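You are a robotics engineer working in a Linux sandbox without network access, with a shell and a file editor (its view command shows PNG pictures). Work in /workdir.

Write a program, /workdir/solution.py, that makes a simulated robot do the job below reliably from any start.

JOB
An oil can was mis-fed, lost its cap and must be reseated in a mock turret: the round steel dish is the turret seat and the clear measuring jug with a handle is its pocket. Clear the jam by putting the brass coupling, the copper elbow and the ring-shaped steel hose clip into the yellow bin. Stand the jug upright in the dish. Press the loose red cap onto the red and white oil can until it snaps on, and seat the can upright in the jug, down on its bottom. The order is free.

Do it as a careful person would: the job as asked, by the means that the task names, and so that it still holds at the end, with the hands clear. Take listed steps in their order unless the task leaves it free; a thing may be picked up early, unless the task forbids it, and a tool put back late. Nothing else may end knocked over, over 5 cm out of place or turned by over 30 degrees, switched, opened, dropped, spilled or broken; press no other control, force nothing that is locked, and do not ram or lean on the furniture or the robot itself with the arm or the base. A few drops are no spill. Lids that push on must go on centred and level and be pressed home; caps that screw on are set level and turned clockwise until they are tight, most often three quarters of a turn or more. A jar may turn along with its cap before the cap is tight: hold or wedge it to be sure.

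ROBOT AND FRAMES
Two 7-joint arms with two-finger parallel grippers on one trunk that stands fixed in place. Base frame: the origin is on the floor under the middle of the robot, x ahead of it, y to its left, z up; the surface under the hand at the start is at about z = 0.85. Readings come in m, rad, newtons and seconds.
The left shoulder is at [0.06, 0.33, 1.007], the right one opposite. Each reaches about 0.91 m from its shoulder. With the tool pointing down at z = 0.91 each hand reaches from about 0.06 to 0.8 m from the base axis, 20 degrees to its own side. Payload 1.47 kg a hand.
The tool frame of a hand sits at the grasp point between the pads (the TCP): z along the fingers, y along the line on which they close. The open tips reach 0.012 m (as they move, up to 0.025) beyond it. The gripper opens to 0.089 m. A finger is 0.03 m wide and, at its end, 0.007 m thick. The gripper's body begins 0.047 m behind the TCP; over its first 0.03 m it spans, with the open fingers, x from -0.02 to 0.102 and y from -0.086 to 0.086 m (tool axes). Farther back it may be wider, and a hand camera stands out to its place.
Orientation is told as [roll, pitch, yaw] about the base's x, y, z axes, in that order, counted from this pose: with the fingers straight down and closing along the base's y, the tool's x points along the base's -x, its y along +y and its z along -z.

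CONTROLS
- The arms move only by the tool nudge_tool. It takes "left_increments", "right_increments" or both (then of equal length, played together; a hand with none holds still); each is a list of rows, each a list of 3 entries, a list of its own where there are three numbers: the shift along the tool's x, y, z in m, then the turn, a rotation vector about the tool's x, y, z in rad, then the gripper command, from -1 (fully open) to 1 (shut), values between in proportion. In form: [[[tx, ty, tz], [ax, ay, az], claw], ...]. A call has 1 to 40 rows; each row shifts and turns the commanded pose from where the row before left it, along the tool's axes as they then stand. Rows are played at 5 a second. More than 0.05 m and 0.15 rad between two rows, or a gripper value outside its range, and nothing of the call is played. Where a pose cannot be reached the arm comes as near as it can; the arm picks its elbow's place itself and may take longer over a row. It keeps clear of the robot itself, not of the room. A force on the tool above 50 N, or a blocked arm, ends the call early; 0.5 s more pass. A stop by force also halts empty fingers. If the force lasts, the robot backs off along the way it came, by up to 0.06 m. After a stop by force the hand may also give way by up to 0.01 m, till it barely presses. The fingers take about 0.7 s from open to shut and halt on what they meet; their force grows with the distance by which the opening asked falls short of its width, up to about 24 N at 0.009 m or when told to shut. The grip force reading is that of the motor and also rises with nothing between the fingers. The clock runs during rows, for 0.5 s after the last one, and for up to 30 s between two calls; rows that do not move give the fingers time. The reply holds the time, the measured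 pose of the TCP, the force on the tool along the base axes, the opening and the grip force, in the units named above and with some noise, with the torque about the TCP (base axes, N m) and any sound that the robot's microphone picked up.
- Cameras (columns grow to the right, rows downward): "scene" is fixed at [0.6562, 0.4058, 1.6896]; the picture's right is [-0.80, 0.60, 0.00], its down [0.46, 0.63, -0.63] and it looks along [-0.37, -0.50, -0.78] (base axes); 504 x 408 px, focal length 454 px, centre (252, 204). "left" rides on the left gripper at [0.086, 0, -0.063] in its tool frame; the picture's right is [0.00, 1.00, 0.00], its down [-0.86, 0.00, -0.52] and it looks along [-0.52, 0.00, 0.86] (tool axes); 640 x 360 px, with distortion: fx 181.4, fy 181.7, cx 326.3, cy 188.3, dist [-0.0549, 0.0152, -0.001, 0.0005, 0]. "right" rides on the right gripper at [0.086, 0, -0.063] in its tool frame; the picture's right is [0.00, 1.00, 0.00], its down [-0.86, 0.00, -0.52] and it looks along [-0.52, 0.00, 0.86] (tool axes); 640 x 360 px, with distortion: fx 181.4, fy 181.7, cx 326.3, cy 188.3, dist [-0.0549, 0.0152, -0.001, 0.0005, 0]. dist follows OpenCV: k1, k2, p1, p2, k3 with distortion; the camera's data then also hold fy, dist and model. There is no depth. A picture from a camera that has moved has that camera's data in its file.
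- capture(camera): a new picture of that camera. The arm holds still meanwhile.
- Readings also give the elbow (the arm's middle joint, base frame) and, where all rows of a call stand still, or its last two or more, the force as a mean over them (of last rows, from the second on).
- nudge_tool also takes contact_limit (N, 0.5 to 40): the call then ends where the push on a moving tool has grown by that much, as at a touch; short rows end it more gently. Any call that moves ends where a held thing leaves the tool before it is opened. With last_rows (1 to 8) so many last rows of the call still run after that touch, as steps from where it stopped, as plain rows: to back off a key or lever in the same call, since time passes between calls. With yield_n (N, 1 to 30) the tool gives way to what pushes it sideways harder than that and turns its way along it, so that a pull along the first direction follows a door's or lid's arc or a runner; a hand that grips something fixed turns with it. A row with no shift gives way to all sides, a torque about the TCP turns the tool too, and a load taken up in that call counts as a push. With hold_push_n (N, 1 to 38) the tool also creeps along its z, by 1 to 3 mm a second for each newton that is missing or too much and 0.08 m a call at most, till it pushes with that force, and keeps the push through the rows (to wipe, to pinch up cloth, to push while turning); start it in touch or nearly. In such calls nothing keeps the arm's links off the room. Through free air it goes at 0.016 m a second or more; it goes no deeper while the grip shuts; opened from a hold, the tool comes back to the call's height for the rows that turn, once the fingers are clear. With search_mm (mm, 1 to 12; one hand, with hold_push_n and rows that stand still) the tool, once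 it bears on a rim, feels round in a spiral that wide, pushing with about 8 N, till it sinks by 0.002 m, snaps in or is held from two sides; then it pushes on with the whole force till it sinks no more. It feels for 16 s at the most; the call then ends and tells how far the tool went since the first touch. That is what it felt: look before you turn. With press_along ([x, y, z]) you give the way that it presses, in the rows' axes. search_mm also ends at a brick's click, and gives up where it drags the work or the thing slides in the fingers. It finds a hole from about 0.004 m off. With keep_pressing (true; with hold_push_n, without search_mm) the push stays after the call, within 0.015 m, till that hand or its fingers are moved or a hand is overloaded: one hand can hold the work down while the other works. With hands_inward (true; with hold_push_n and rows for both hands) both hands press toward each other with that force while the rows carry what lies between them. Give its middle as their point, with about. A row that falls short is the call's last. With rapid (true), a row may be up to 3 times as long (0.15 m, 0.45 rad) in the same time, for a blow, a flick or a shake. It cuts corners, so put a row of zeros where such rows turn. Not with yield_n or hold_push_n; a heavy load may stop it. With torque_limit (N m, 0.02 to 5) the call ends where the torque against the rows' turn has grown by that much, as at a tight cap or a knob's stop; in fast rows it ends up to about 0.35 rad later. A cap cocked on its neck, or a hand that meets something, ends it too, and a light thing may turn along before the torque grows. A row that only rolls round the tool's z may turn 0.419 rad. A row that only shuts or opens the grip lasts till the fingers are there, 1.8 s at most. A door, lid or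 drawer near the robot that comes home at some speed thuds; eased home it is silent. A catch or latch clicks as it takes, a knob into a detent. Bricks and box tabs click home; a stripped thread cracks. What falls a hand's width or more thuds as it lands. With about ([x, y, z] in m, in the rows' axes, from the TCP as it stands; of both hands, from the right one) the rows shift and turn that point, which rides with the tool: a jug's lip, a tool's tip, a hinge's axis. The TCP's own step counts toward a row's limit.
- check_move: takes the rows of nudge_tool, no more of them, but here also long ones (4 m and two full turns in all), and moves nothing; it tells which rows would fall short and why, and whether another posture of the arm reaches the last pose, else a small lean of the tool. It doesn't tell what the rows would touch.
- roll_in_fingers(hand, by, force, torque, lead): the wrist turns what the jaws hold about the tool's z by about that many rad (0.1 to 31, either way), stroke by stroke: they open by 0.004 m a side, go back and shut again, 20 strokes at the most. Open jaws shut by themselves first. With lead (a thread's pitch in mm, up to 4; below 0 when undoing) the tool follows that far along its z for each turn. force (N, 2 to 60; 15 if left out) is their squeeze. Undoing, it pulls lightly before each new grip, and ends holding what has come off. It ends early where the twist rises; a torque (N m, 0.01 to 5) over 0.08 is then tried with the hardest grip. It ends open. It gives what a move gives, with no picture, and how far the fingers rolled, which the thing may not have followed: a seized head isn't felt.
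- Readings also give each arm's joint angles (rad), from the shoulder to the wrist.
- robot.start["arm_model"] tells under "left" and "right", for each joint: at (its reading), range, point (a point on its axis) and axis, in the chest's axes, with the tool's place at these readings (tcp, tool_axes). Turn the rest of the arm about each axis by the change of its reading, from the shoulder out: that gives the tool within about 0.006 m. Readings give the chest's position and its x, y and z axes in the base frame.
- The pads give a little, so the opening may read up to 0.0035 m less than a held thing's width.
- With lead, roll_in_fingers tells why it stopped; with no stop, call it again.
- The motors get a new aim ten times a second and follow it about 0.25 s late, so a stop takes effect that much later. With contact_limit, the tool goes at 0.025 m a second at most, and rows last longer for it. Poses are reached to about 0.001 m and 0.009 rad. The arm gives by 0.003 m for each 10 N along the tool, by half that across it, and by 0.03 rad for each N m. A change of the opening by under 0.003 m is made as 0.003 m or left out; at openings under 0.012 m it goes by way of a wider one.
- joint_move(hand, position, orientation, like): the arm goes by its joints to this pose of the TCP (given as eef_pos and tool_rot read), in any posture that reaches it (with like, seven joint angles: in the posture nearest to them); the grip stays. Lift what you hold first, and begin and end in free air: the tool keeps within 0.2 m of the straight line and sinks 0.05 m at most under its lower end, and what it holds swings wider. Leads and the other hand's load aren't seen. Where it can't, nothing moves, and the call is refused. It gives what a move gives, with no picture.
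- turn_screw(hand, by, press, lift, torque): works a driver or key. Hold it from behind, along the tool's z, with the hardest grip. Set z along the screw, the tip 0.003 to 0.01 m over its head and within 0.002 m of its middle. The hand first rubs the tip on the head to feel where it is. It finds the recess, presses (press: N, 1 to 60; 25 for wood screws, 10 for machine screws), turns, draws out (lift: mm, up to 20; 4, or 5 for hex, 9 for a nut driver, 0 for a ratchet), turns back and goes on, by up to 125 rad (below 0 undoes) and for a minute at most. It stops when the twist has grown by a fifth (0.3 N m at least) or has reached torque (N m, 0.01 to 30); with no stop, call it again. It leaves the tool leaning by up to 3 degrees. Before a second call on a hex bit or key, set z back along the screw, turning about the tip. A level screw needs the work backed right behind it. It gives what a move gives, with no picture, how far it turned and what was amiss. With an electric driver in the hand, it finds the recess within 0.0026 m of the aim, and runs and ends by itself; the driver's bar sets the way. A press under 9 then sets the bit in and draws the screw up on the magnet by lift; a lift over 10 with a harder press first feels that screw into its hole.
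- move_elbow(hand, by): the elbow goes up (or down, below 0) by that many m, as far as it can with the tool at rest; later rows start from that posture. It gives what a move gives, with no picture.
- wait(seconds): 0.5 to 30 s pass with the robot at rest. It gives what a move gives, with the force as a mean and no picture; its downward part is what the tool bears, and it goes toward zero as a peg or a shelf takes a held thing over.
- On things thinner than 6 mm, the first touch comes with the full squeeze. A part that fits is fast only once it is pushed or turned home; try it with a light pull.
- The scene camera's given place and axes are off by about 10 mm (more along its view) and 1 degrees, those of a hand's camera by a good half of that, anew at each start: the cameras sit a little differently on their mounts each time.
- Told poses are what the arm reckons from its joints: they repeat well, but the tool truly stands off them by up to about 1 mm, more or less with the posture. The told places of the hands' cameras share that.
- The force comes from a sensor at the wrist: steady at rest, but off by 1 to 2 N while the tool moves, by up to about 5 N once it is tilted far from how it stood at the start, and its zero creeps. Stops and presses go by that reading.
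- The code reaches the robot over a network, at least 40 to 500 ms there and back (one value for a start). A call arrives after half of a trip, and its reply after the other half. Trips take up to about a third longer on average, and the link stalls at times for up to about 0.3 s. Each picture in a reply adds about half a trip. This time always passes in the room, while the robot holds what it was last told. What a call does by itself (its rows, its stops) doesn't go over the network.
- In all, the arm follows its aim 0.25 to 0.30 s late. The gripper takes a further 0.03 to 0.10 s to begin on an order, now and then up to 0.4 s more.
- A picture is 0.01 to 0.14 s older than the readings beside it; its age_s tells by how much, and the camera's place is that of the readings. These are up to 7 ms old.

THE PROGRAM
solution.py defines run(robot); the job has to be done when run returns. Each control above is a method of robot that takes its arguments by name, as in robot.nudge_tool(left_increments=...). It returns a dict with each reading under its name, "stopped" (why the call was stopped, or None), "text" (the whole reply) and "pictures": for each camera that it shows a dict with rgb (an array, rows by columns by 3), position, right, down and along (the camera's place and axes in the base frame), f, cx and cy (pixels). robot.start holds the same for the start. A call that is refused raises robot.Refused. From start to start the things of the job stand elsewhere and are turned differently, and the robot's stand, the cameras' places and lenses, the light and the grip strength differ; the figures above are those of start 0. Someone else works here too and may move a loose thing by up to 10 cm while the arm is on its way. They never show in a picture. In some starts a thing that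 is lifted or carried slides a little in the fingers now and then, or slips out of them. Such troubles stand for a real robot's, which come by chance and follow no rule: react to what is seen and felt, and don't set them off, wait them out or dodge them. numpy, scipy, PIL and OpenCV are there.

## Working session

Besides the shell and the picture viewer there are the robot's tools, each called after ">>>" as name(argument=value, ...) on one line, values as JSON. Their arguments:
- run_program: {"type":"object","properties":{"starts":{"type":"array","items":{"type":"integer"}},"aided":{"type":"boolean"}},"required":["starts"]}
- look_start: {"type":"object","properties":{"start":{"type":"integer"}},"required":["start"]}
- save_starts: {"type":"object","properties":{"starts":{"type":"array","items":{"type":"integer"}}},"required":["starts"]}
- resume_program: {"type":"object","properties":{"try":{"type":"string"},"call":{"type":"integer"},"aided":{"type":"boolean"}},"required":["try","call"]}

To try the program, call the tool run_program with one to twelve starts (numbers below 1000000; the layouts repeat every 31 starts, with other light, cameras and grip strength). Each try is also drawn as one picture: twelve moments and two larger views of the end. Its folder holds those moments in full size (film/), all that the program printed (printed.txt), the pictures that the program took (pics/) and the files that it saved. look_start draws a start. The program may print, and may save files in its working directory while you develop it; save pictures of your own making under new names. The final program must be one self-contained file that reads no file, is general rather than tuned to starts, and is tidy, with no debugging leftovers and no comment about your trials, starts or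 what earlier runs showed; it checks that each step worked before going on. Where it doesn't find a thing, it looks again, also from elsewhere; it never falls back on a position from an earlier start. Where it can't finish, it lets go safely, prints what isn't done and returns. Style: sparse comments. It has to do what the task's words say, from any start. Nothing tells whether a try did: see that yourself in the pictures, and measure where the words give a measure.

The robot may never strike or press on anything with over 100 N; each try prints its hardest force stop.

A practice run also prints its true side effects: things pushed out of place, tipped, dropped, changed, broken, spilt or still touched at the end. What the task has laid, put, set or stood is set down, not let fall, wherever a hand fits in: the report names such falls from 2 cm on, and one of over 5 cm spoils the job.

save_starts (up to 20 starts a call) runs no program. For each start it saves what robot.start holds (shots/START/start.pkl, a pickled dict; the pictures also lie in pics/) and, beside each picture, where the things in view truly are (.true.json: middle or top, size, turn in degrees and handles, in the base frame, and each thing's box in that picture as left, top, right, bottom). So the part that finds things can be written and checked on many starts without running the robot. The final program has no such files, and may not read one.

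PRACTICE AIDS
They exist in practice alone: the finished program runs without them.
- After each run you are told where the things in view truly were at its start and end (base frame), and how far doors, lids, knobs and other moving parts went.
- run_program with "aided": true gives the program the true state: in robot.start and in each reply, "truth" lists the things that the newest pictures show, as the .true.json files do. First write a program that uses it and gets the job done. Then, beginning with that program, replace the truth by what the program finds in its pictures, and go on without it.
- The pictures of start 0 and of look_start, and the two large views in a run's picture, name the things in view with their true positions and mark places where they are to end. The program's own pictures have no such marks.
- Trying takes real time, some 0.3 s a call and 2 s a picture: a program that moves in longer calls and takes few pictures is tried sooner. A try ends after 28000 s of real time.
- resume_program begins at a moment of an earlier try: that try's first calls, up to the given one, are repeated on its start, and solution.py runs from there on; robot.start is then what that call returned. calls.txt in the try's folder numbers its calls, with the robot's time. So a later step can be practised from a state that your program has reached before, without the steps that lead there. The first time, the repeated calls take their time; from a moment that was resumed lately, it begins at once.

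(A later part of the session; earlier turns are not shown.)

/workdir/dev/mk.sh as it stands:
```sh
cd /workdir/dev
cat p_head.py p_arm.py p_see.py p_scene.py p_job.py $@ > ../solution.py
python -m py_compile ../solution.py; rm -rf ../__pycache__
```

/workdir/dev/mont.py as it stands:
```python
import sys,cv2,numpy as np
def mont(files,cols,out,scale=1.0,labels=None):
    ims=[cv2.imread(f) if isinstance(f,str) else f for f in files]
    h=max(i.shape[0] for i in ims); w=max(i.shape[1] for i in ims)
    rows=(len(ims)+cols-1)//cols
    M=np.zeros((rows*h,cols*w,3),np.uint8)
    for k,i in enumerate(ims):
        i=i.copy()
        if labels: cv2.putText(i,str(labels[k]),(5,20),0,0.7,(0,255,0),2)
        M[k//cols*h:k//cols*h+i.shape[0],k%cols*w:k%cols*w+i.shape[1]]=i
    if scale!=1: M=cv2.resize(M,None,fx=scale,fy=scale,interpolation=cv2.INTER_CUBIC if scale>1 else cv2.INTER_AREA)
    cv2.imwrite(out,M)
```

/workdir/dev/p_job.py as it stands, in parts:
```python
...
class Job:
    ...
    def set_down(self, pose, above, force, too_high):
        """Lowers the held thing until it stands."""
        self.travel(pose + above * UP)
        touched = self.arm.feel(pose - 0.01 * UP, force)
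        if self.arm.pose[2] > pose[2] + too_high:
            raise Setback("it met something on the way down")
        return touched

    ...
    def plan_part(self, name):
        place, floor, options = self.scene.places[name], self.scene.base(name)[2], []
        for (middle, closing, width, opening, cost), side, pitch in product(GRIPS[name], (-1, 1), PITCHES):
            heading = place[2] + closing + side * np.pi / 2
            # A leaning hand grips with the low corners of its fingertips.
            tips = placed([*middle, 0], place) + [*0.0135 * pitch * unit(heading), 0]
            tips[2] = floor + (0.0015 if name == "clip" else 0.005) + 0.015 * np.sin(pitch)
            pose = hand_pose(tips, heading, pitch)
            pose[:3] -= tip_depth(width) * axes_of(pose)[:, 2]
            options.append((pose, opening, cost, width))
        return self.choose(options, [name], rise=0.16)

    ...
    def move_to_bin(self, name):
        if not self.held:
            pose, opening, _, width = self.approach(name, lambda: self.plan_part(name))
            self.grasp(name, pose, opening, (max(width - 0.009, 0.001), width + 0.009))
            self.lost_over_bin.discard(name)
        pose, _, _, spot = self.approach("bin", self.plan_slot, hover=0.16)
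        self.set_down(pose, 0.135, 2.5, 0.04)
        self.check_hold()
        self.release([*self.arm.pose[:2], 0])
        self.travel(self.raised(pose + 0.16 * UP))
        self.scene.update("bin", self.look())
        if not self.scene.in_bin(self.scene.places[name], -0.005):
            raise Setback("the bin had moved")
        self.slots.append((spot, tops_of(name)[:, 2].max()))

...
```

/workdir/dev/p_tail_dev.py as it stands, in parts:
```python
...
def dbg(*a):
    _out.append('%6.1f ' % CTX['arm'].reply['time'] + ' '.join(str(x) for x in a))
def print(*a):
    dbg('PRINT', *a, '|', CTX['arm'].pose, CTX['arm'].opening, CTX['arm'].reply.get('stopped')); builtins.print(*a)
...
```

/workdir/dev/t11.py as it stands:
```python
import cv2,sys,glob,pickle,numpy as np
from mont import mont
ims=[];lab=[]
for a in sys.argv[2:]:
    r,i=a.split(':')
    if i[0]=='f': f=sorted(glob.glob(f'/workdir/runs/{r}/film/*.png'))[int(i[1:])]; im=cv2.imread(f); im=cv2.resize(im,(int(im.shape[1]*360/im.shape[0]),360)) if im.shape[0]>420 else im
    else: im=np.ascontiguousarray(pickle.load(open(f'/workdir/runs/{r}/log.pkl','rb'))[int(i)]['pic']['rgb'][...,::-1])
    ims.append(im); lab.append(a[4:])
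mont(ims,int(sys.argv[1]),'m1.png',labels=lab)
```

View /workdir/dev/m1.png

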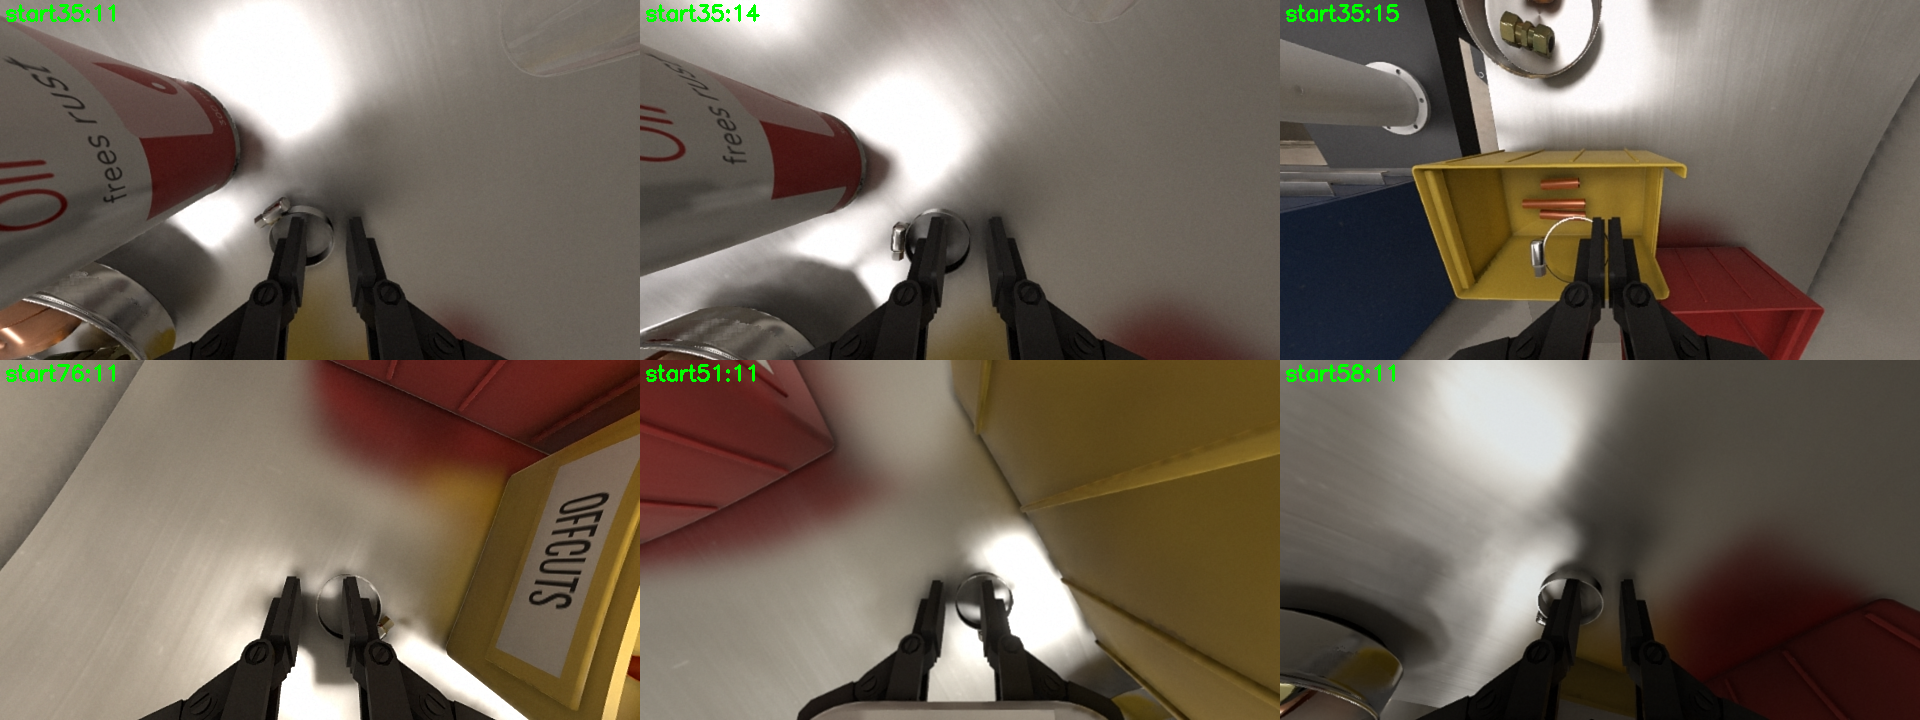

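```bash
cd /workdir/dev; python - <<'EOF'
def sub(f, a, b):
    s=open(f).read(); assert s.count(a)==1, (f,a,s.count(a)); open(f,'w').write(s.replace(a,b))
sub('p_job.py','''            options.append((pose, opening, cost, width))
''','''            options.append((pose, opening, cost + (width < 0.01 and pitch < 0.4), width))
''')
sub('p_job.py','''            # A leaning hand grips with the low corners of its fingertips.
''','''            # A leaning hand grips with the low corners of its fingertips, which also fit best into the clip.
''')
sub('p_job.py','self.set_down(pose, 0.135, 2.5, 0.04)','self.set_down(pose, 0.135, 2.5, 0.03)')
EOF
sh mk.sh p_tail_dev.py; cat > summ.py <<'EOF'
import sys,glob,re
for f in sorted(glob.glob(f'/workdir/runs/{sys.argv[1]}_start*/dbg.txt')):
    T=open(f).read().splitlines(); w=[]
    low=False
    for i,l in enumerate(T):
        m=re.search(r'find (\w+) n(\d) pic (\d+) ([\d.]+).*err (\S+) (\S+) (\S+)',l)
        if 'PRINT' in l and 'Done' not in l or 'Traceback' in l or 'STOP' in l and 'left the tool' not in l: w.append(l[:170])
        if m and m[2]=='7' and m[1] not in ('bottle',) and max(abs(float(m[5])),abs(float(m[6])))>8: w.append(l[:150])
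        m=re.search(r'set_down (\w+) \[\s*(\S+)\s+(\S+)\s+(\S+)',l)
        if m and (m[1]=='False' or float(m[4])>.018): w.append(l[:100])
    print(f.split('/')[-2],T[-1][:20]); [print('   ',x) for x in w]
EOF
```

```text
(no output)
```

>>> run_program(starts=[107,82,89,66,50,52,53,54,55,59,60,61], aided=true)

```text
start 107: the program ran to its end; ended at 274 s after 125 calls; force stops 0; side effects: none; picture: runs/015_start107/film.png
truly, at the start (base frame, m): fluxed brass coupling middle [0.587, -0.284, 0.878], turned 52.0 degrees; parts bin middle [0.57, -0.463, 0.912], turned 90.0 degrees; copper elbow middle [0.541, -0.248, 0.876], turned 52.0 degrees; hose clip middle [0.753, -0.392, 0.856], turned -114.0 degrees; measuring jug middle [0.476, 0.066, 0.922], turned -88.0 degrees; steel parts dish middle [0.563, -0.265, 0.871], turned 52.0 degrees; penetrating oil can middle [0.708, -0.003, 0.931], turned 69.0 degrees; lid middle [0.51, -0.1, 0.873], turned 0.0 degrees
truly, at the end (base frame, m): fluxed brass coupling middle [0.603, -0.438, 0.867], turned 91.0 degrees; parts bin middle [0.57, -0.463, 0.912], turned 90.0 degrees; copper elbow middle [0.617, -0.495, 0.866], turned -178.0 degrees; hose clip middle [0.648, -0.44, 0.86], turned 26.0 degrees; measuring jug middle [0.565, -0.279, 0.936], turned -88.0 degrees; steel parts dish middle [0.563, -0.265, 0.871], turned 52.0 degrees; penetrating oil can middle [0.567, -0.265, 0.949], turned 68.0 degrees; lid middle [0.567, -0.265, 1.021], turned 0.0 degrees; copper pipe offcut middle [0.552, -0.438, 0.862], turned 3.0 degrees; copper pipe offcut middle [0.533, -0.469, 0.862], turned -1.0 degrees; copper pipe offcut middle [0.545, -0.491, 0.862], turned -2.0 degrees; washing-up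 liquid middle [0.82, -0.06, 0.962], turned -90.0 degrees
truly, parts that move: kitchen scale tare button slides from 0 (shut) to 2 (open) mm: -0 at the start, -0 to -0 on the way, -0 at the end
Done.

start 82: the program ran to its end; ended at 287 s after 134 calls; force stops 0; side effects: none; picture: runs/015_start82/film.png
truly, at the start (base frame, m): fluxed brass coupling middle [0.352, -0.177, 0.878], turned -91.0 degrees; parts bin middle [0.322, -0.397, 0.912], turned 7.0 degrees; copper elbow middle [0.41, -0.179, 0.876], turned -91.0 degrees; hose clip middle [0.45, -0.353, 0.856], turned 166.0 degrees; measuring jug middle [0.478, 0.152, 0.922], turned -103.0 degrees; steel parts dish middle [0.382, -0.178, 0.871], turned -91.0 degrees; penetrating oil can middle [0.595, -0.119, 0.931], turned -34.0 degrees; washing-up liquid middle [0.67, -0.01, 0.962], turned -90.0 degrees; funnel middle [0.69, 0.19, 0.912], turned 30.0 degrees; lid middle [0.36, -0.05, 0.873], turned 0.0 degrees; lab beaker middle [0.748, -0.112, 0.897], turned 0.0 degrees; copper pipe offcut middle [0.311, -0.368, 0.862], turned -83.0 degrees; copper pipe offcut middle [0.344, -0.376, 0.862], turned -80.0 degrees; copper pipe offcut middle [0.293, -0.382, 0.862], turned -86.0 degrees
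truly, at the end (base frame, m): fluxed brass coupling middle [0.361, -0.431, 0.879], turned -169.0 degrees; parts bin middle [0.321, -0.397, 0.912], turned 7.0 degrees; copper elbow middle [0.292, -0.449, 0.866], turned 104.0 degrees; hose clip middle [0.353, -0.442, 0.86], turned 105.0 degrees; measuring jug middle [0.388, -0.19, 0.936], turned -70.0 degrees; steel parts dish middle [0.382, -0.178, 0.871], turned -91.0 degrees; penetrating oil can middle [0.385, -0.178, 0.949], turned -34.0 degrees; lid middle [0.385, -0.178, 1.021], turned 18.0 degrees; copper pipe offcut middle [0.311, -0.364, 0.862], turned -84.0 degrees; copper pipe offcut middle [0.344, -0.376, 0.862], turned -80.0 degrees; copper pipe offcut middle [0.291, -0.378, 0.862], turned -86.0 degrees; kitchen scale tare button middle [0.384, 0.375, 0.869], slid to -0.0 (shut 0.0, open 0.002); kitchen scale middle [0.47, 0.43, 0.859], turned -90.0 degrees; washing-up liquid middle [0.67, -0.01, 0.962], turned -90.0 degrees
truly, parts that move: kitchen scale tare button slides from 0 (shut) to 2 (open) mm: -0 at the start, -0 to -0 on the way, -0 at the end
clear clip: the grip missed
Done.

start 89: the program ran to its end; ended at 294 s after 121 calls; force stops 0; side effects: none; picture: runs/015_start89/film.png
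truly, at the start (base frame, m): fluxed brass coupling middle [0.409, -0.268, 0.878], turned 81.0 degrees; parts bin middle [0.37, -0.49, 0.912], turned 90.0 degrees; copper elbow middle [0.351, -0.259, 0.876], turned 81.0 degrees; hose clip middle [0.544, -0.407, 0.856], turned -98.0 degrees; measuring jug middle [0.383, 0.164, 0.922], turned -173.0 degrees; steel parts dish middle [0.379, -0.263, 0.871], turned 81.0 degrees; penetrating oil can middle [0.529, 0.014, 0.931], turned 170.0 degrees; lid middle [0.36, -0.1, 0.873], turned 0.0 degrees
truly, at the end (base frame, m): fluxed brass coupling middle [0.417, -0.479, 0.874], turned -86.0 degrees; parts bin middle [0.37, -0.49, 0.912], turned 90.0 degrees; copper elbow middle [0.41, -0.531, 0.867], turned 5.0 degrees; hose clip middle [0.417, -0.456, 0.861], turned 93.0 degrees; measuring jug middle [0.366, -0.265, 0.936], turned -173.0 degrees; steel parts dish middle [0.379, -0.263, 0.871], turned 81.0 degrees; penetrating oil can middle [0.382, -0.266, 0.949], turned 170.0 degrees; lid middle [0.382, -0.266, 1.021], turned 0.0 degrees; copper pipe offcut middle [0.34, -0.497, 0.862], turned 0.0 degrees; copper pipe offcut middle [0.351, -0.517, 0.862], turned -2.0 degrees
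truly, parts that move: kitchen scale tare button slides from 0 (shut) to 2 (open) mm: -0 at the start, -0 to -0 on the way, -0 at the end
Done.

start 66: the program ran to its end; ended at 238 s after 120 calls; force stops 0; side effects: none; picture: runs/015_start66/film.png
truly, at the start (base frame, m): fluxed brass coupling middle [0.381, -0.285, 0.878], turned -19.0 degrees; parts bin middle [0.419, -0.49, 0.912], turned 90.0 degrees; copper elbow middle [0.4, -0.23, 0.876], turned -19.0 degrees; hose clip middle [0.574, -0.257, 0.856], turned -168.0 degrees; measuring jug middle [0.456, 0.108, 0.922], turned -63.0 degrees; steel parts dish middle [0.391, -0.257, 0.871], turned -19.0 degrees; penetrating oil can middle [0.54, -0.178, 0.931], turned 99.0 degrees; lid middle [0.41, -0.1, 0.873], turned 0.0 degrees; washing-up liquid middle [0.72, -0.06, 0.962], turned -90.0 degrees
truly, at the end (base frame, m): fluxed brass coupling middle [0.469, -0.468, 0.878], turned 91.0 degrees; parts bin middle [0.419, -0.49, 0.912], turned 90.0 degrees; copper elbow middle [0.468, -0.524, 0.866], turned -180.0 degrees; measuring jug middle [0.4, -0.271, 0.936], turned -64.0 degrees; steel parts dish middle [0.391, -0.257, 0.871], turned -19.0 degrees; penetrating oil can middle [0.394, -0.257, 0.949], turned 98.0 degrees; lid middle [0.394, -0.257, 1.021], turned -1.0 degrees; copper pipe offcut middle [0.384, -0.496, 0.862], turned -1.0 degrees; copper pipe offcut middle [0.396, -0.517, 0.862], turned -3.0 degrees; kitchen scale tare button middle [0.434, 0.325, 0.869], slid to -0.0 (shut 0.0, open 0.002); lab beaker middle [0.747, -0.2, 0.897], turned 0.0 degrees
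truly, parts that move: kitchen scale tare button slides from 0 (shut) to 2 (open) mm: -0 at the start, -0 to -0 on the way, -0 at the end
Done.

start 50: the program ran to its end; ended at 266 s after 120 calls; force stops 0; side effects: none; picture: runs/015_start50/film.png
truly, at the start (base frame, m): fluxed brass coupling middle [0.314, -0.252, 0.878], turned -144.0 degrees; parts bin middle [0.42, -0.505, 0.912], turned 90.0 degrees; copper elbow middle [0.349, -0.299, 0.876], turned -144.0 degrees; hose clip middle [0.499, -0.326, 0.856], turned -8.0 degrees; measuring jug middle [0.312, 0.092, 0.922], turned -97.0 degrees; steel parts dish middle [0.332, -0.276, 0.871], turned -144.0 degrees; penetrating oil can middle [0.632, -0.2, 0.931], turned 60.0 degrees; lid middle [0.36, -0.05, 0.873], turned 0.0 degrees; washing-up liquid middle [0.67, -0.01, 0.962], turned -90.0 degrees
truly, at the end (base frame, m): fluxed brass coupling middle [0.469, -0.481, 0.875], turned -84.0 degrees; parts bin middle [0.42, -0.505, 0.912], turned 90.0 degrees; copper elbow middle [0.454, -0.541, 0.866], turned 4.0 degrees; hose clip middle [0.467, -0.473, 0.86], turned -26.0 degrees; measuring jug middle [0.329, -0.292, 0.936], turned -97.0 degrees; steel parts dish middle [0.332, -0.276, 0.871], turned -144.0 degrees; penetrating oil can middle [0.333, -0.274, 0.949], turned 60.0 degrees; lid middle [0.333, -0.274, 1.021], turned 0.0 degrees; copper pipe offcut middle [0.39, -0.512, 0.862], turned 0.0 degrees; copper pipe offcut middle [0.402, -0.532, 0.862], turned -2.0 degrees; kitchen scale tare button middle [0.384, 0.375, 0.869], slid to -0.0 (shut 0.0, open 0.002); kitchen scale middle [0.47, 0.43, 0.859], turned -90.0 degrees
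truly, parts that move: kitchen scale tare button slides from 0 (shut) to 2 (open) mm: -0 at the start, -0 to -0 on the way, -0 at the end
Done.

start 52: the program ran to its end; ended at 254 s after 121 calls; force stops 0; side effects: none; picture: runs/015_start52/film.png
truly, at the start (base frame, m): fluxed brass coupling middle [0.39, -0.238, 0.878], turned 0.0 degrees; parts bin middle [0.372, -0.463, 0.912], turned -173.0 degrees; copper elbow middle [0.39, -0.18, 0.876], turned 0.0 degrees; hose clip middle [0.546, -0.27, 0.856], turned 129.0 degrees; measuring jug middle [0.436, 0.148, 0.922], turned 165.0 degrees; steel parts dish middle [0.39, -0.208, 0.871], turned 0.0 degrees; penetrating oil can middle [0.498, -0.021, 0.931], turned 19.0 degrees; lid middle [0.36, -0.05, 0.873], turned 0.0 degrees; washing-up liquid middle [0.67, -0.01, 0.962], turned -90.0 degrees; kitchen scale tare button middle [0.384, 0.375, 0.869], slid to -0.0 (shut 0.0, open 0.002); funnel middle [0.69, 0.19, 0.912], turned 30.0 degrees
truly, at the end (base frame, m): fluxed brass coupling middle [0.345, -0.415, 0.868], turned -174.0 degrees; parts bin middle [0.372, -0.463, 0.912], turned -174.0 degrees; copper elbow middle [0.406, -0.421, 0.874], turned -85.0 degrees; hose clip middle [0.397, -0.413, 0.86], turned 78.0 degrees; measuring jug middle [0.377, -0.204, 0.936], turned 164.0 degrees; steel parts dish middle [0.39, -0.208, 0.871], turned 0.0 degrees; penetrating oil can middle [0.389, -0.207, 0.949], turned 20.0 degrees; lid middle [0.389, -0.207, 1.021], turned 1.0 degrees; kitchen scale tare button middle [0.384, 0.375, 0.869], slid to -0.0 (shut 0.0, open 0.002); kitchen scale middle [0.47, 0.43, 0.859], turned -90.0 degrees; copper pipe offcut middle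 [0.349, -0.484, 0.862], turned 99.0 degrees; copper pipe offcut middle [0.402, -0.479, 0.862], turned 94.0 degrees; washing-up liquid middle [0.67, -0.01, 0.962], turned -90.0 degrees; copper pipe offcut middle [0.376, -0.494, 0.862], turned 98.0 degrees
truly, parts that move: kitchen scale tare button slides from 0 (shut) to 2 (open) mm: -0 at the start, -0 to -0 on the way, -0 at the end
Done.

start 53: the program ran to its end; ended at 271 s after 132 calls; force stops 0; side effects: none; picture: runs/015_start53/film.png
truly, at the start (base frame, m): fluxed brass coupling middle [0.391, -0.239, 0.878], turned 54.0 degrees; parts bin middle [0.42, -0.511, 0.912], turned 90.0 degrees; copper elbow middle [0.344, -0.205, 0.876], turned 54.0 degrees; hose clip middle [0.556, -0.261, 0.856], turned 29.0 degrees; measuring jug middle [0.433, 0.073, 0.922], turned 179.0 degrees; steel parts dish middle [0.367, -0.221, 0.871], turned 54.0 degrees; penetrating oil can middle [0.567, -0.377, 0.931], turned 15.0 degrees; lid middle [0.36, -0.05, 0.873], turned 0.0 degrees; washing-up liquid middle [0.67, -0.01, 0.962], turned -90.0 degrees
truly, at the end (base frame, m): fluxed brass coupling middle [0.468, -0.488, 0.873], turned 86.0 degrees; parts bin middle [0.42, -0.511, 0.912], turned 90.0 degrees; copper elbow middle [0.469, -0.543, 0.866], turned -177.0 degrees; hose clip middle [0.471, -0.471, 0.86], turned 166.0 degrees; measuring jug middle [0.35, -0.222, 0.936], turned -179.0 degrees; steel parts dish middle [0.367, -0.221, 0.871], turned 54.0 degrees; penetrating oil can middle [0.366, -0.222, 0.949], turned 13.0 degrees; lid middle [0.366, -0.222, 1.021], turned -2.0 degrees; kitchen scale tare button middle [0.384, 0.375, 0.869], slid to -0.0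 (shut 0.0, open 0.002); kitchen scale middle [0.47, 0.43, 0.859], turned -90.0 degrees; copper pipe offcut middle [0.397, -0.539, 0.862], turned -2.0 degrees
truly, parts that move: kitchen scale tare button slides from 0 (shut) to 2 (open) mm: -0 at the start, -0 to -0 on the way, -0 at the end
clear clip: the grip missed
Done.

start 54: the program ran to its end; ended at 258 s after 120 calls; force stops 0; side effects: none; picture: runs/015_start54/film.png
truly, at the start (base frame, m): fluxed brass coupling middle [0.326, -0.174, 0.878], turned -165.0 degrees; parts bin middle [0.369, -0.44, 0.912], turned 90.0 degrees; copper elbow middle [0.341, -0.23, 0.876], turned -165.0 degrees; hose clip middle [0.473, -0.251, 0.856], turned -52.0 degrees; measuring jug middle [0.389, 0.21, 0.922], turned -38.0 degrees; steel parts dish middle [0.334, -0.203, 0.871], turned -165.0 degrees; penetrating oil can middle [0.564, -0.064, 0.931], turned 174.0 degrees; copper pipe offcut middle [0.351, -0.415, 0.862], turned 3.0 degrees; copper pipe offcut middle [0.339, -0.447, 0.862], turned 0.0 degrees; copper pipe offcut middle [0.351, -0.467, 0.862], turned -3.0 degrees; lid middle [0.36, -0.05, 0.873], turned 0.0 degrees
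truly, at the end (base frame, m): fluxed brass coupling middle [0.418, -0.416, 0.875], turned -90.0 degrees; parts bin middle [0.369, -0.44, 0.912], turned 90.0 degrees; copper elbow middle [0.408, -0.479, 0.866], turned 5.0 degrees; hose clip middle [0.417, -0.407, 0.861], turned -16.0 degrees; measuring jug middle [0.343, -0.211, 0.936], turned -35.0 degrees; steel parts dish middle [0.334, -0.203, 0.871], turned -165.0 degrees; penetrating oil can middle [0.329, -0.202, 0.949], turned 173.0 degrees; lid middle [0.329, -0.202, 1.021], turned 29.0 degrees; copper pipe offcut middle [0.339, -0.447, 0.862], turned 0.0 degrees; copper pipe offcut middle [0.351, -0.466, 0.862], turned -2.0 degrees; lab beaker middle [0.697, -0.15, 0.897], turned 0.0 degrees; washing-up liquid middle [0.67, -0.01, 0.962], turned -90.0 degrees; kitchen scale tare button middle [0.384, 0.375, 0.869], slid to -0.0 (shut 0.0, open 0.002)
truly, parts that move: kitchen scale tare button slides from 0 (shut) to 2 (open) mm: -0 at the start, -0 to -0 on the way, -0 at the end
Done.

start 55: the program ran to its end; ended at 293 s after 120 calls; force stops 0; side effects: none; picture: runs/015_start55/film.png
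truly, at the start (base frame, m): fluxed brass coupling middle [0.34, -0.277, 0.878], turned 0.0 degrees; parts bin middle [0.37, -0.437, 0.912], turned 90.0 degrees; copper elbow middle [0.34, -0.219, 0.876], turned 0.0 degrees; hose clip middle [0.498, -0.272, 0.856], turned 3.0 degrees; measuring jug middle [0.314, 0.06, 0.922], turned 39.0 degrees; steel parts dish middle [0.34, -0.247, 0.871], turned 0.0 degrees; penetrating oil can middle [0.601, -0.243, 0.931], turned -83.0 degrees; lid middle [0.31, -0.1, 0.873], turned 0.0 degrees; copper pipe offcut middle [0.352, -0.464, 0.862], turned -3.0 degrees; copper pipe offcut middle [0.34, -0.444, 0.862], turned 0.0 degrees; copper pipe offcut middle [0.352, -0.412, 0.862], turned 3.0 degrees; parts bin middle [0.56, -0.607, 0.912], turned -90.0 degrees; washing-up liquid middle [0.62, -0.06, 0.962], turned -90.0 degrees; washer middle [0.511, -0.58, 0.855], turned 0.0 degrees; washer middle [0.511, -0.609, 0.855], turned 0.0 degrees; washer middle [0.54, -0.578, 0.855], turned 0.0 degrees
truly, at the end (base frame, m): fluxed brass coupling middle [0.4, -0.399, 0.873], turned -1.0 degrees; parts bin middle [0.37, -0.437, 0.912], turned 90.0 degrees; copper elbow middle [0.419, -0.47, 0.866], turned -180.0 degrees; hose clip middle [0.419, -0.396, 0.86], turned 114.0 degrees; measuring jug middle [0.348, -0.239, 0.936], turned 38.0 degrees; steel parts dish middle [0.34, -0.247, 0.871], turned 0.0 degrees; penetrating oil can middle [0.339, -0.246, 0.949], turned -82.0 degrees; lid middle [0.339, -0.246, 1.021], turned 1.0 degrees; copper pipe offcut middle [0.351, -0.423, 0.862], turned -11.0 degrees; copper pipe offcut middle [0.336, -0.444, 0.862], turned -1.0 degrees; copper pipe offcut middle [0.348, -0.464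, 0.862], turned -3.0 degrees; kitchen scale tare button middle [0.334, 0.325, 0.869], slid to -0.0 (shut 0.0, open 0.002); kitchen scale middle [0.42, 0.38, 0.859], turned -90.0 degrees
truly, parts that move: kitchen scale tare button slides from 0 (shut) to 2 (open) mm: -0 at the start, -0 to -0 on the way, -0 at the end
Done.

start 59: the program ran to its end; ended at 258 s after 120 calls; force stops 0; side effects: none; picture: runs/015_start59/film.png
truly, at the start (base frame, m): fluxed brass coupling middle [0.34, -0.273, 0.878], turned 0.0 degrees; parts bin middle [0.297, -0.491, 0.912], turned 167.0 degrees; copper elbow middle [0.34, -0.215, 0.876], turned 0.0 degrees; hose clip middle [0.527, -0.358, 0.856], turned 87.0 degrees; measuring jug middle [0.357, 0.101, 0.922], turned 150.0 degrees; steel parts dish middle [0.34, -0.243, 0.871], turned 0.0 degrees; penetrating oil can middle [0.449, -0.107, 0.931], turned -59.0 degrees; lid middle [0.31, -0.1, 0.873], turned 0.0 degrees; washing-up liquid middle [0.62, -0.06, 0.962], turned -90.0 degrees; funnel middle [0.64, 0.14, 0.912], turned 30.0 degrees; copper pipe offcut middle [0.319, -0.515, 0.862], turned 74.0 degrees; copper pipe offcut middle [0.269, -0.503, 0.862], turned 80.0 degrees; copper pipe offcut middle [0.297, -0.522, 0.862], turned 77.0 degrees
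truly, at the end (base frame, m): fluxed brass coupling middle [0.291, -0.435, 0.868], turned -163.0 degrees; parts bin middle [0.297, -0.491, 0.912], turned 167.0 degrees; copper elbow middle [0.339, -0.451, 0.876], turned -108.0 degrees; hose clip middle [0.348, -0.451, 0.86], turned 73.0 degrees; measuring jug middle [0.328, -0.236, 0.936], turned 152.0 degrees; steel parts dish middle [0.34, -0.243, 0.871], turned 0.0 degrees; penetrating oil can middle [0.341, -0.242, 0.949], turned -59.0 degrees; lid middle [0.341, -0.242, 1.021], turned 1.0 degrees; copper pipe offcut middle [0.269, -0.503, 0.862], turned 80.0 degrees; copper pipe offcut middle [0.319, -0.517, 0.862], turned 74.0 degrees; copper pipe offcut middle [0.295, -0.527, 0.862], turned 77.0 degrees; kitchen scale tare button middle [0.334, 0.325, 0.869], slid to -0.0 (shut 0.0, open 0.002); kitchen scale middle [0.42, 0.38, 0.859], turned -90.0 degrees
truly, parts that move: kitchen scale tare button slides from 0 (shut) to 2 (open) mm: -0 at the start, -0 to -0 on the way, -0 at the end
Done.

start 60: the program ran to its end; ended at 248 s after 120 calls; force stops 0; side effects: none; picture: runs/015_start60/film.png
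truly, at the start (base frame, m): fluxed brass coupling middle [0.446, -0.211, 0.878], turned -3.0 degrees; parts bin middle [0.396, -0.454, 0.912], turned 95.0 degrees; copper elbow middle [0.45, -0.153, 0.876], turned -3.0 degrees; hose clip middle [0.618, -0.302, 0.856], turned 99.0 degrees; measuring jug middle [0.426, 0.19, 0.922], turned -46.0 degrees; steel parts dish middle [0.448, -0.181, 0.871], turned -3.0 degrees; penetrating oil can middle [0.576, -0.04, 0.931], turned -53.0 degrees; lid middle [0.36, -0.05, 0.873], turned 0.0 degrees; washing-up liquid middle [0.67, -0.01, 0.962], turned -90.0 degrees; copper pipe offcut middle [0.367, -0.464, 0.862], turned 5.0 degrees
truly, at the end (base frame, m): fluxed brass coupling middle [0.429, -0.415, 0.875], turned 100.0 degrees; parts bin middle [0.396, -0.454, 0.912], turned 95.0 degrees; copper elbow middle [0.445, -0.482, 0.866], turned -174.0 degrees; hose clip middle [0.437, -0.426, 0.86], turned 158.0 degrees; measuring jug middle [0.461, -0.192, 0.936], turned -48.0 degrees; steel parts dish middle [0.448, -0.181, 0.871], turned -3.0 degrees; penetrating oil can middle [0.451, -0.176, 0.949], turned -53.0 degrees; lid middle [0.451, -0.176, 1.021], turned 21.0 degrees; washing-up liquid middle [0.67, -0.01, 0.962], turned -90.0 degrees; kitchen scale tare button middle [0.384, 0.375, 0.869], slid to -0.0 (shut 0.0, open 0.002); lab beaker middle [0.794, -0.15, 0.897], turned 0.0 degrees; kitchen scale middle [0.47, 0.43, 0.859], turned -90.0 degrees; copper pipe offcut middle [0.374, -0.484, 0.862], turned 2.0 degrees
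truly, parts that move: kitchen scale tare button slides from 0 (shut) to 2 (open) mm: -0 at the start, -0 to -0 on the way, -0 at the end
Done.

start 61: the program ran to its end; ended at 289 s after 120 calls; force stops 0; side effects: none; picture: runs/015_start61/film.png
truly, at the start (base frame, m): fluxed brass coupling middle [0.364, -0.23, 0.878], turned -168.0 degrees; parts bin middle [0.372, -0.44, 0.912], turned 90.0 degrees; copper elbow middle [0.376, -0.286, 0.876], turned -168.0 degrees; hose clip middle [0.518, -0.16, 0.856], turned 96.0 degrees; measuring jug middle [0.393, 0.109, 0.922], turned 146.0 degrees; steel parts dish middle [0.37, -0.259, 0.871], turned -168.0 degrees; penetrating oil can middle [0.577, -0.04, 0.931], turned -26.0 degrees; washing-up liquid middle [0.67, -0.01, 0.962], turned -90.0 degrees; funnel middle [0.69, 0.19, 0.912], turned 30.0 degrees; lid middle [0.36, -0.05, 0.873], turned 0.0 degrees; lab beaker middle [0.7, -0.15, 0.897], turned 0.0 degrees
truly, at the end (base frame, m): fluxed brass coupling middle [0.422, -0.418, 0.878], turned -87.0 degrees; parts bin middle [0.372, -0.44, 0.912], turned 90.0 degrees; copper elbow middle [0.409, -0.473, 0.866], turned 1.0 degrees; hose clip middle [0.422, -0.411, 0.86], turned 161.0 degrees; measuring jug middle [0.359, -0.249, 0.936], turned 133.0 degrees; steel parts dish middle [0.37, -0.259, 0.871], turned -168.0 degrees; penetrating oil can middle [0.371, -0.256, 0.949], turned -41.0 degrees; lid middle [0.371, -0.256, 1.021], turned 15.0 degrees; copper pipe offcut middle [0.354, -0.415, 0.862], turned 3.0 degrees; copper pipe offcut middle [0.342, -0.447, 0.862], turned 0.0 degrees; copper pipe offcut middle [0.353, -0.465, 0.862], turned 0.0 degrees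; kitchen scale tare button middle [0.384, 0.375, 0.869], slid to -0.0 (shut 0.0, open 0.002); lab beaker middle [0.7, -0.15, 0.897], turned 0.0 degrees; kitchen scale middle [0.47, 0.43, 0.859], turned -90.0 degrees; washing-up liquid middle [0.67, -0.01, 0.962], turned -90.0 degrees
truly, parts that move: kitchen scale tare button slides from 0 (shut) to 2 (open) mm: -0 at the start, -0 to -0 on the way, -0 at the end
Done.
```

```bash
cd /workdir; python dev/summ.py 015; for s in 82 53; do echo == $s; cat runs/015_start$s/dbg.txt | cut -c1-150 | awk '/STEP clear clip/{p=1} /STEP clear elbow/{exit} p{print}' | grep -v "find bin"; done; cd dev; python t11.py 3 015_start82:11 015_start82:12 015_start82:14 015_start53:11 015_start53:12 015_start53:14
```

```text
015_start107  273.9 PRINT Done. |
      25.8   find beaker n7 pic 6 0.39 [ 0.2162 -0.1062  0.    ] err -681.8 66.8 0 0.30 0.27
      45.1   find beaker n7 pic 8 0.40 [ 0.2159 -0.1061  0.    ] err -682.1 66.9 0 0.31 0.27
015_start50  266.3 PRINT Done. |
015_start52  253.5 PRINT Done. |
015_start53  270.9 PRINT Done. |
      69.2 PRINT clear clip: the grip missed | [ 0.5544 -0.2555  0.8756  2.2726  0.     -0.003 ] 0.056 None
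015_start54  258.1 PRINT Done. |
      27.0   find cap n7 pic 6 0.66 [ 0.3682 -0.0462  0.    ] err 8.2 3.8 0 0.46 0.38
015_start55  293.0 PRINT Done. |
015_start59  257.6 PRINT Done. |
      33.0   find cap n7 pic 6 0.64 [ 0.2995 -0.0963  0.    ] err -10.5 3.7 0 0.42 0.39
015_start60  248.3 PRINT Done. |
015_start61  289.1 PRINT Done. |
015_start66  238.0 PRINT Done. |
015_start82  287.3 PRINT Done. |
      76.8 PRINT clear clip: the grip missed | [ 0.4651 -0.3601  0.8788 -2.0098  0.422   0.0018] 0.026 None
015_start89  293.3 PRINT Done. |
== 82
  47.5 STEP clear clip
  47.5   choose [ 0.4651 -0.3624  0.8799 -2.0944  0.4189  0.    ]
  65.1   find clip n1 pic 9 0.86 [ 0.4491 -0.3568  1.3963] err 0.2 0.6 4 0.43 0.41
  65.1   choose [ 0.4658 -0.3599  0.8799 -2.0071  0.4189  0.    ]
  70.6   find clip n1 pic 10 0.51 [ 0.5087 -0.3689  0.6981] err 2.9 -0.0 15 0.49 0.42
  73.4   find clip n1 pic 11 0.44 [ 0.5109 -0.3677  4.0143] err 5.1 1.2 -154 0.30 0.25
  76.8 PRINT clear clip: the grip missed | [ 0.4651 -0.3601  0.8788 -2.0098  0.422   0.0018] 0.026 None
  78.5   choose [ 0.4501 -0.3501  0.8784 -2.5307  0.6283  0.    ]
  81.9   find clip n1 pic 12 0.64 [ 0.5081 -0.3686  0.6981] err 2.3 0.3 15 0.33 0.31
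  81.9   choose [ 0.5081 -0.3686  0.8749 -2.1817  0.      0.    ]
  85.5   find clip n1 pic 13 1.03 [ 0.5061 -0.3691  0.5236] err 0.3 -0.2 5 0.27 0.24
  85.5   choose [ 0.5061 -0.3691  0.8749  0.2618  0.      0.    ]
  94.4   find clip n1 pic 14 0.64 [ 0.5012 -0.3709  0.8727] err -4.6 -2.0 25 0.24 0.19
  97.1   find clip n1 pic 15 0.70 [ 0.5005 -0.371   0.6981] err -5.3 -2.2 15 0.16 0.16
  98.9 take clip 0.0415
  98.9   choose [ 0.3467 -0.4453  0.8857  0.1222  0.2269  0.    ]
 102.6   choose [ 0.3476 -0.4435  0.8857  0.1222  0.2269  0.    ]
 104.2   touch [ 0.3461 -0.4434  0.8819] [-0.5, 0.0, -0.2]
 110.8 set_down True [-0.0015  0.0001 -0.0038  0.0004  0.0001  0.    ]
== 53
  44.7 STEP clear clip
  44.7   choose [ 0.5531 -0.2562  0.8749  2.3562  0.      0.    ]
  57.3   find clip n1 pic 9 0.87 [ 0.554  -0.2566  5.4105] err 0.3 0.4 11 0.27 0.25
  57.3   choose [ 0.554  -0.2566  0.8749  2.2689  0.      0.    ]
  62.9   find clip n1 pic 10 0.52 [ 0.5988 -0.2503  3.1416] err -3.1 -0.4 -153 0.21 0.12
  65.7   find clip n1 pic 11 0.23 [ 0.6394 -0.2477  2.0944] err 12.9 -1.7 132 0.20 0.18
  69.2 PRINT clear clip: the grip missed | [ 0.5544 -0.2555  0.8756  2.2726  0.     -0.003 ] 0.056 None
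  70.9   choose [ 0.554  -0.2566  0.8749 -0.6109  0.      0.    ]
  76.7   find clip n1 pic 12 1.16 [ 0.6268 -0.2452  0.1745] err 0.3 0.8 22 0.27 0.20
  76.7   choose [ 0.6296 -0.2411  0.8739 -0.6109  0.      0.    ]
  79.1   find clip n1 pic 13 0.91 [ 0.6255 -0.245   0.    ] err -1.0 1.0 13 0.24 0.24
  79.1   choose [ 0.6235 -0.2445  0.8775 -0.2618  0.2094  0.    ]
  85.1   find clip n1 pic 14 0.84 [ 0.6226 -0.2445  5.9341] err -4.0 1.5 -6 0.48 0.30
  87.9   find clip n1 pic 15 0.76 [ 0.621  -0.2436  6.1087] err -5.5 2.3 3 0.29 0.26
  89.6 take clip 0.042
  89.6   choose [ 0.4683 -0.4777  0.8857  1.309   0.2269  0.    ]
  96.9   choose [ 0.4673 -0.4772  0.8857  1.309   0.2269  0.    ]
  98.4   touch [ 0.4685 -0.4774  0.8819] [-0.3, -0.5, 0.0]
 105.2 set_down True [ 0.0012 -0.0002 -0.0038 -0.0013  0.0031 -0.0039]
```

View /workdir/dev/m1.png

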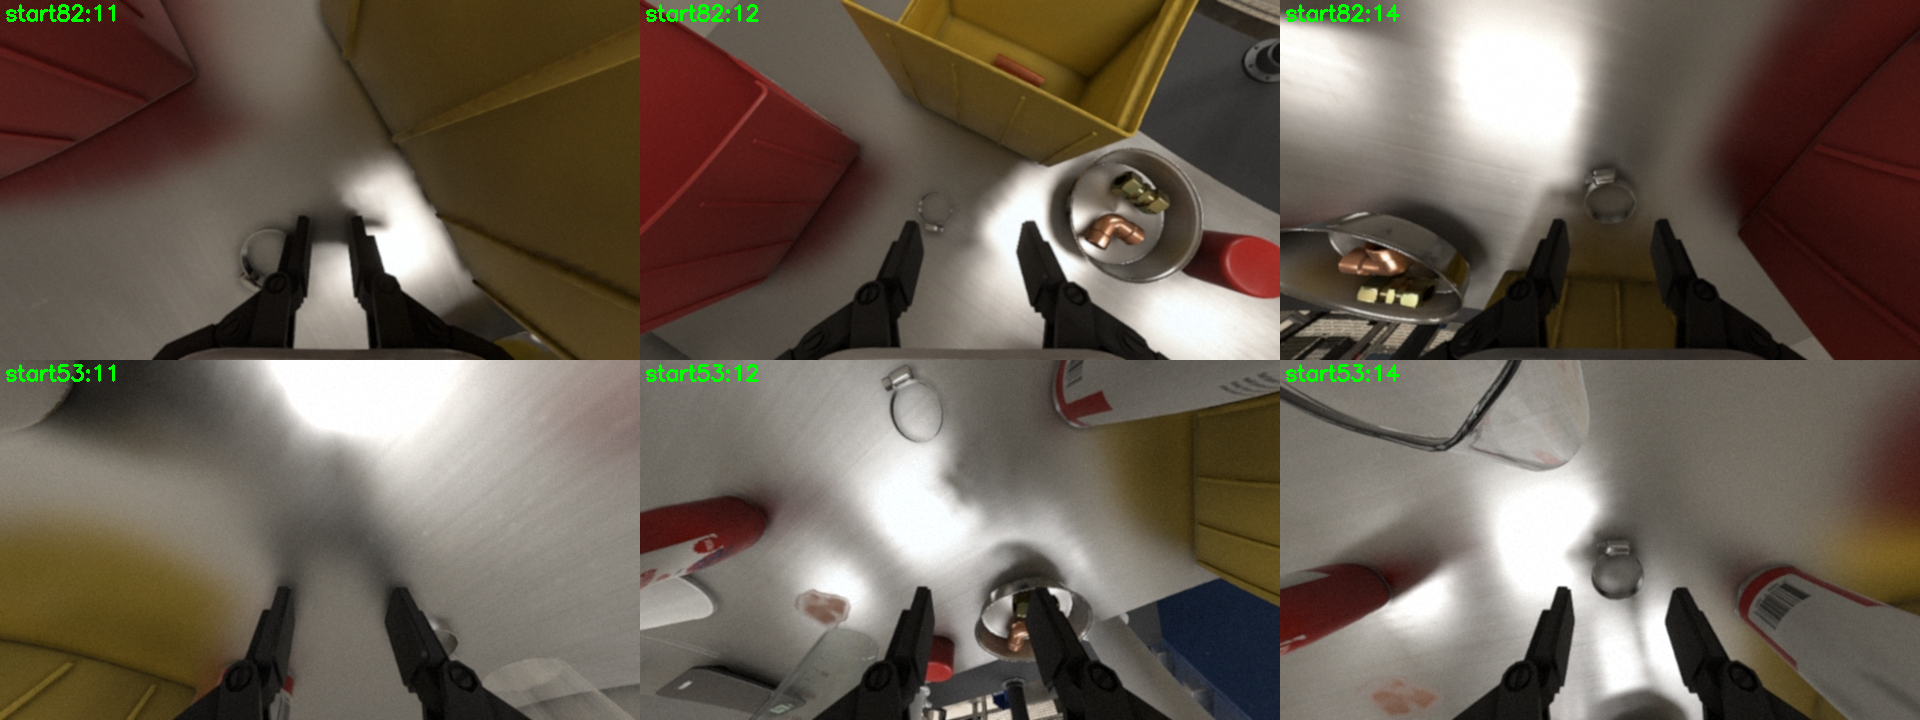

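```bash
cd /workdir; ls runs/015_start66 runs/015_start66/film; cat runs/015_start66/printed.txt; tail -3 runs/015_start66/calls.txt | cut -c1-200; awk 'length>130{print FILENAME": "FNR": "length}' dev/p_head.py dev/p_arm.py dev/p_see.py dev/p_scene.py dev/p_job.py
```

```text
runs/015_start66:
calls.txt
dbg.txt
film
film.png
log.pkl
pics
printed.txt
solution.py

runs/015_start66/film:
00_0s.png
01_15s.png
02_44s.png
03_61s.png
04_79s.png
05_94s.png
06_123s.png
07_140s.png
08_158s.png
09_176s.png
10_214s.png
11_238s.png
Done.
118 236.6 s capture
119 236.8 s capture
120 238.0 s nudge_tool
dev/p_see.py: 30: 142
dev/p_see.py: 42: 133
dev/p_see.py: 43: 138
dev/p_see.py: 50: 146
dev/p_see.py: 172: 134
dev/p_see.py: 187: 139
```

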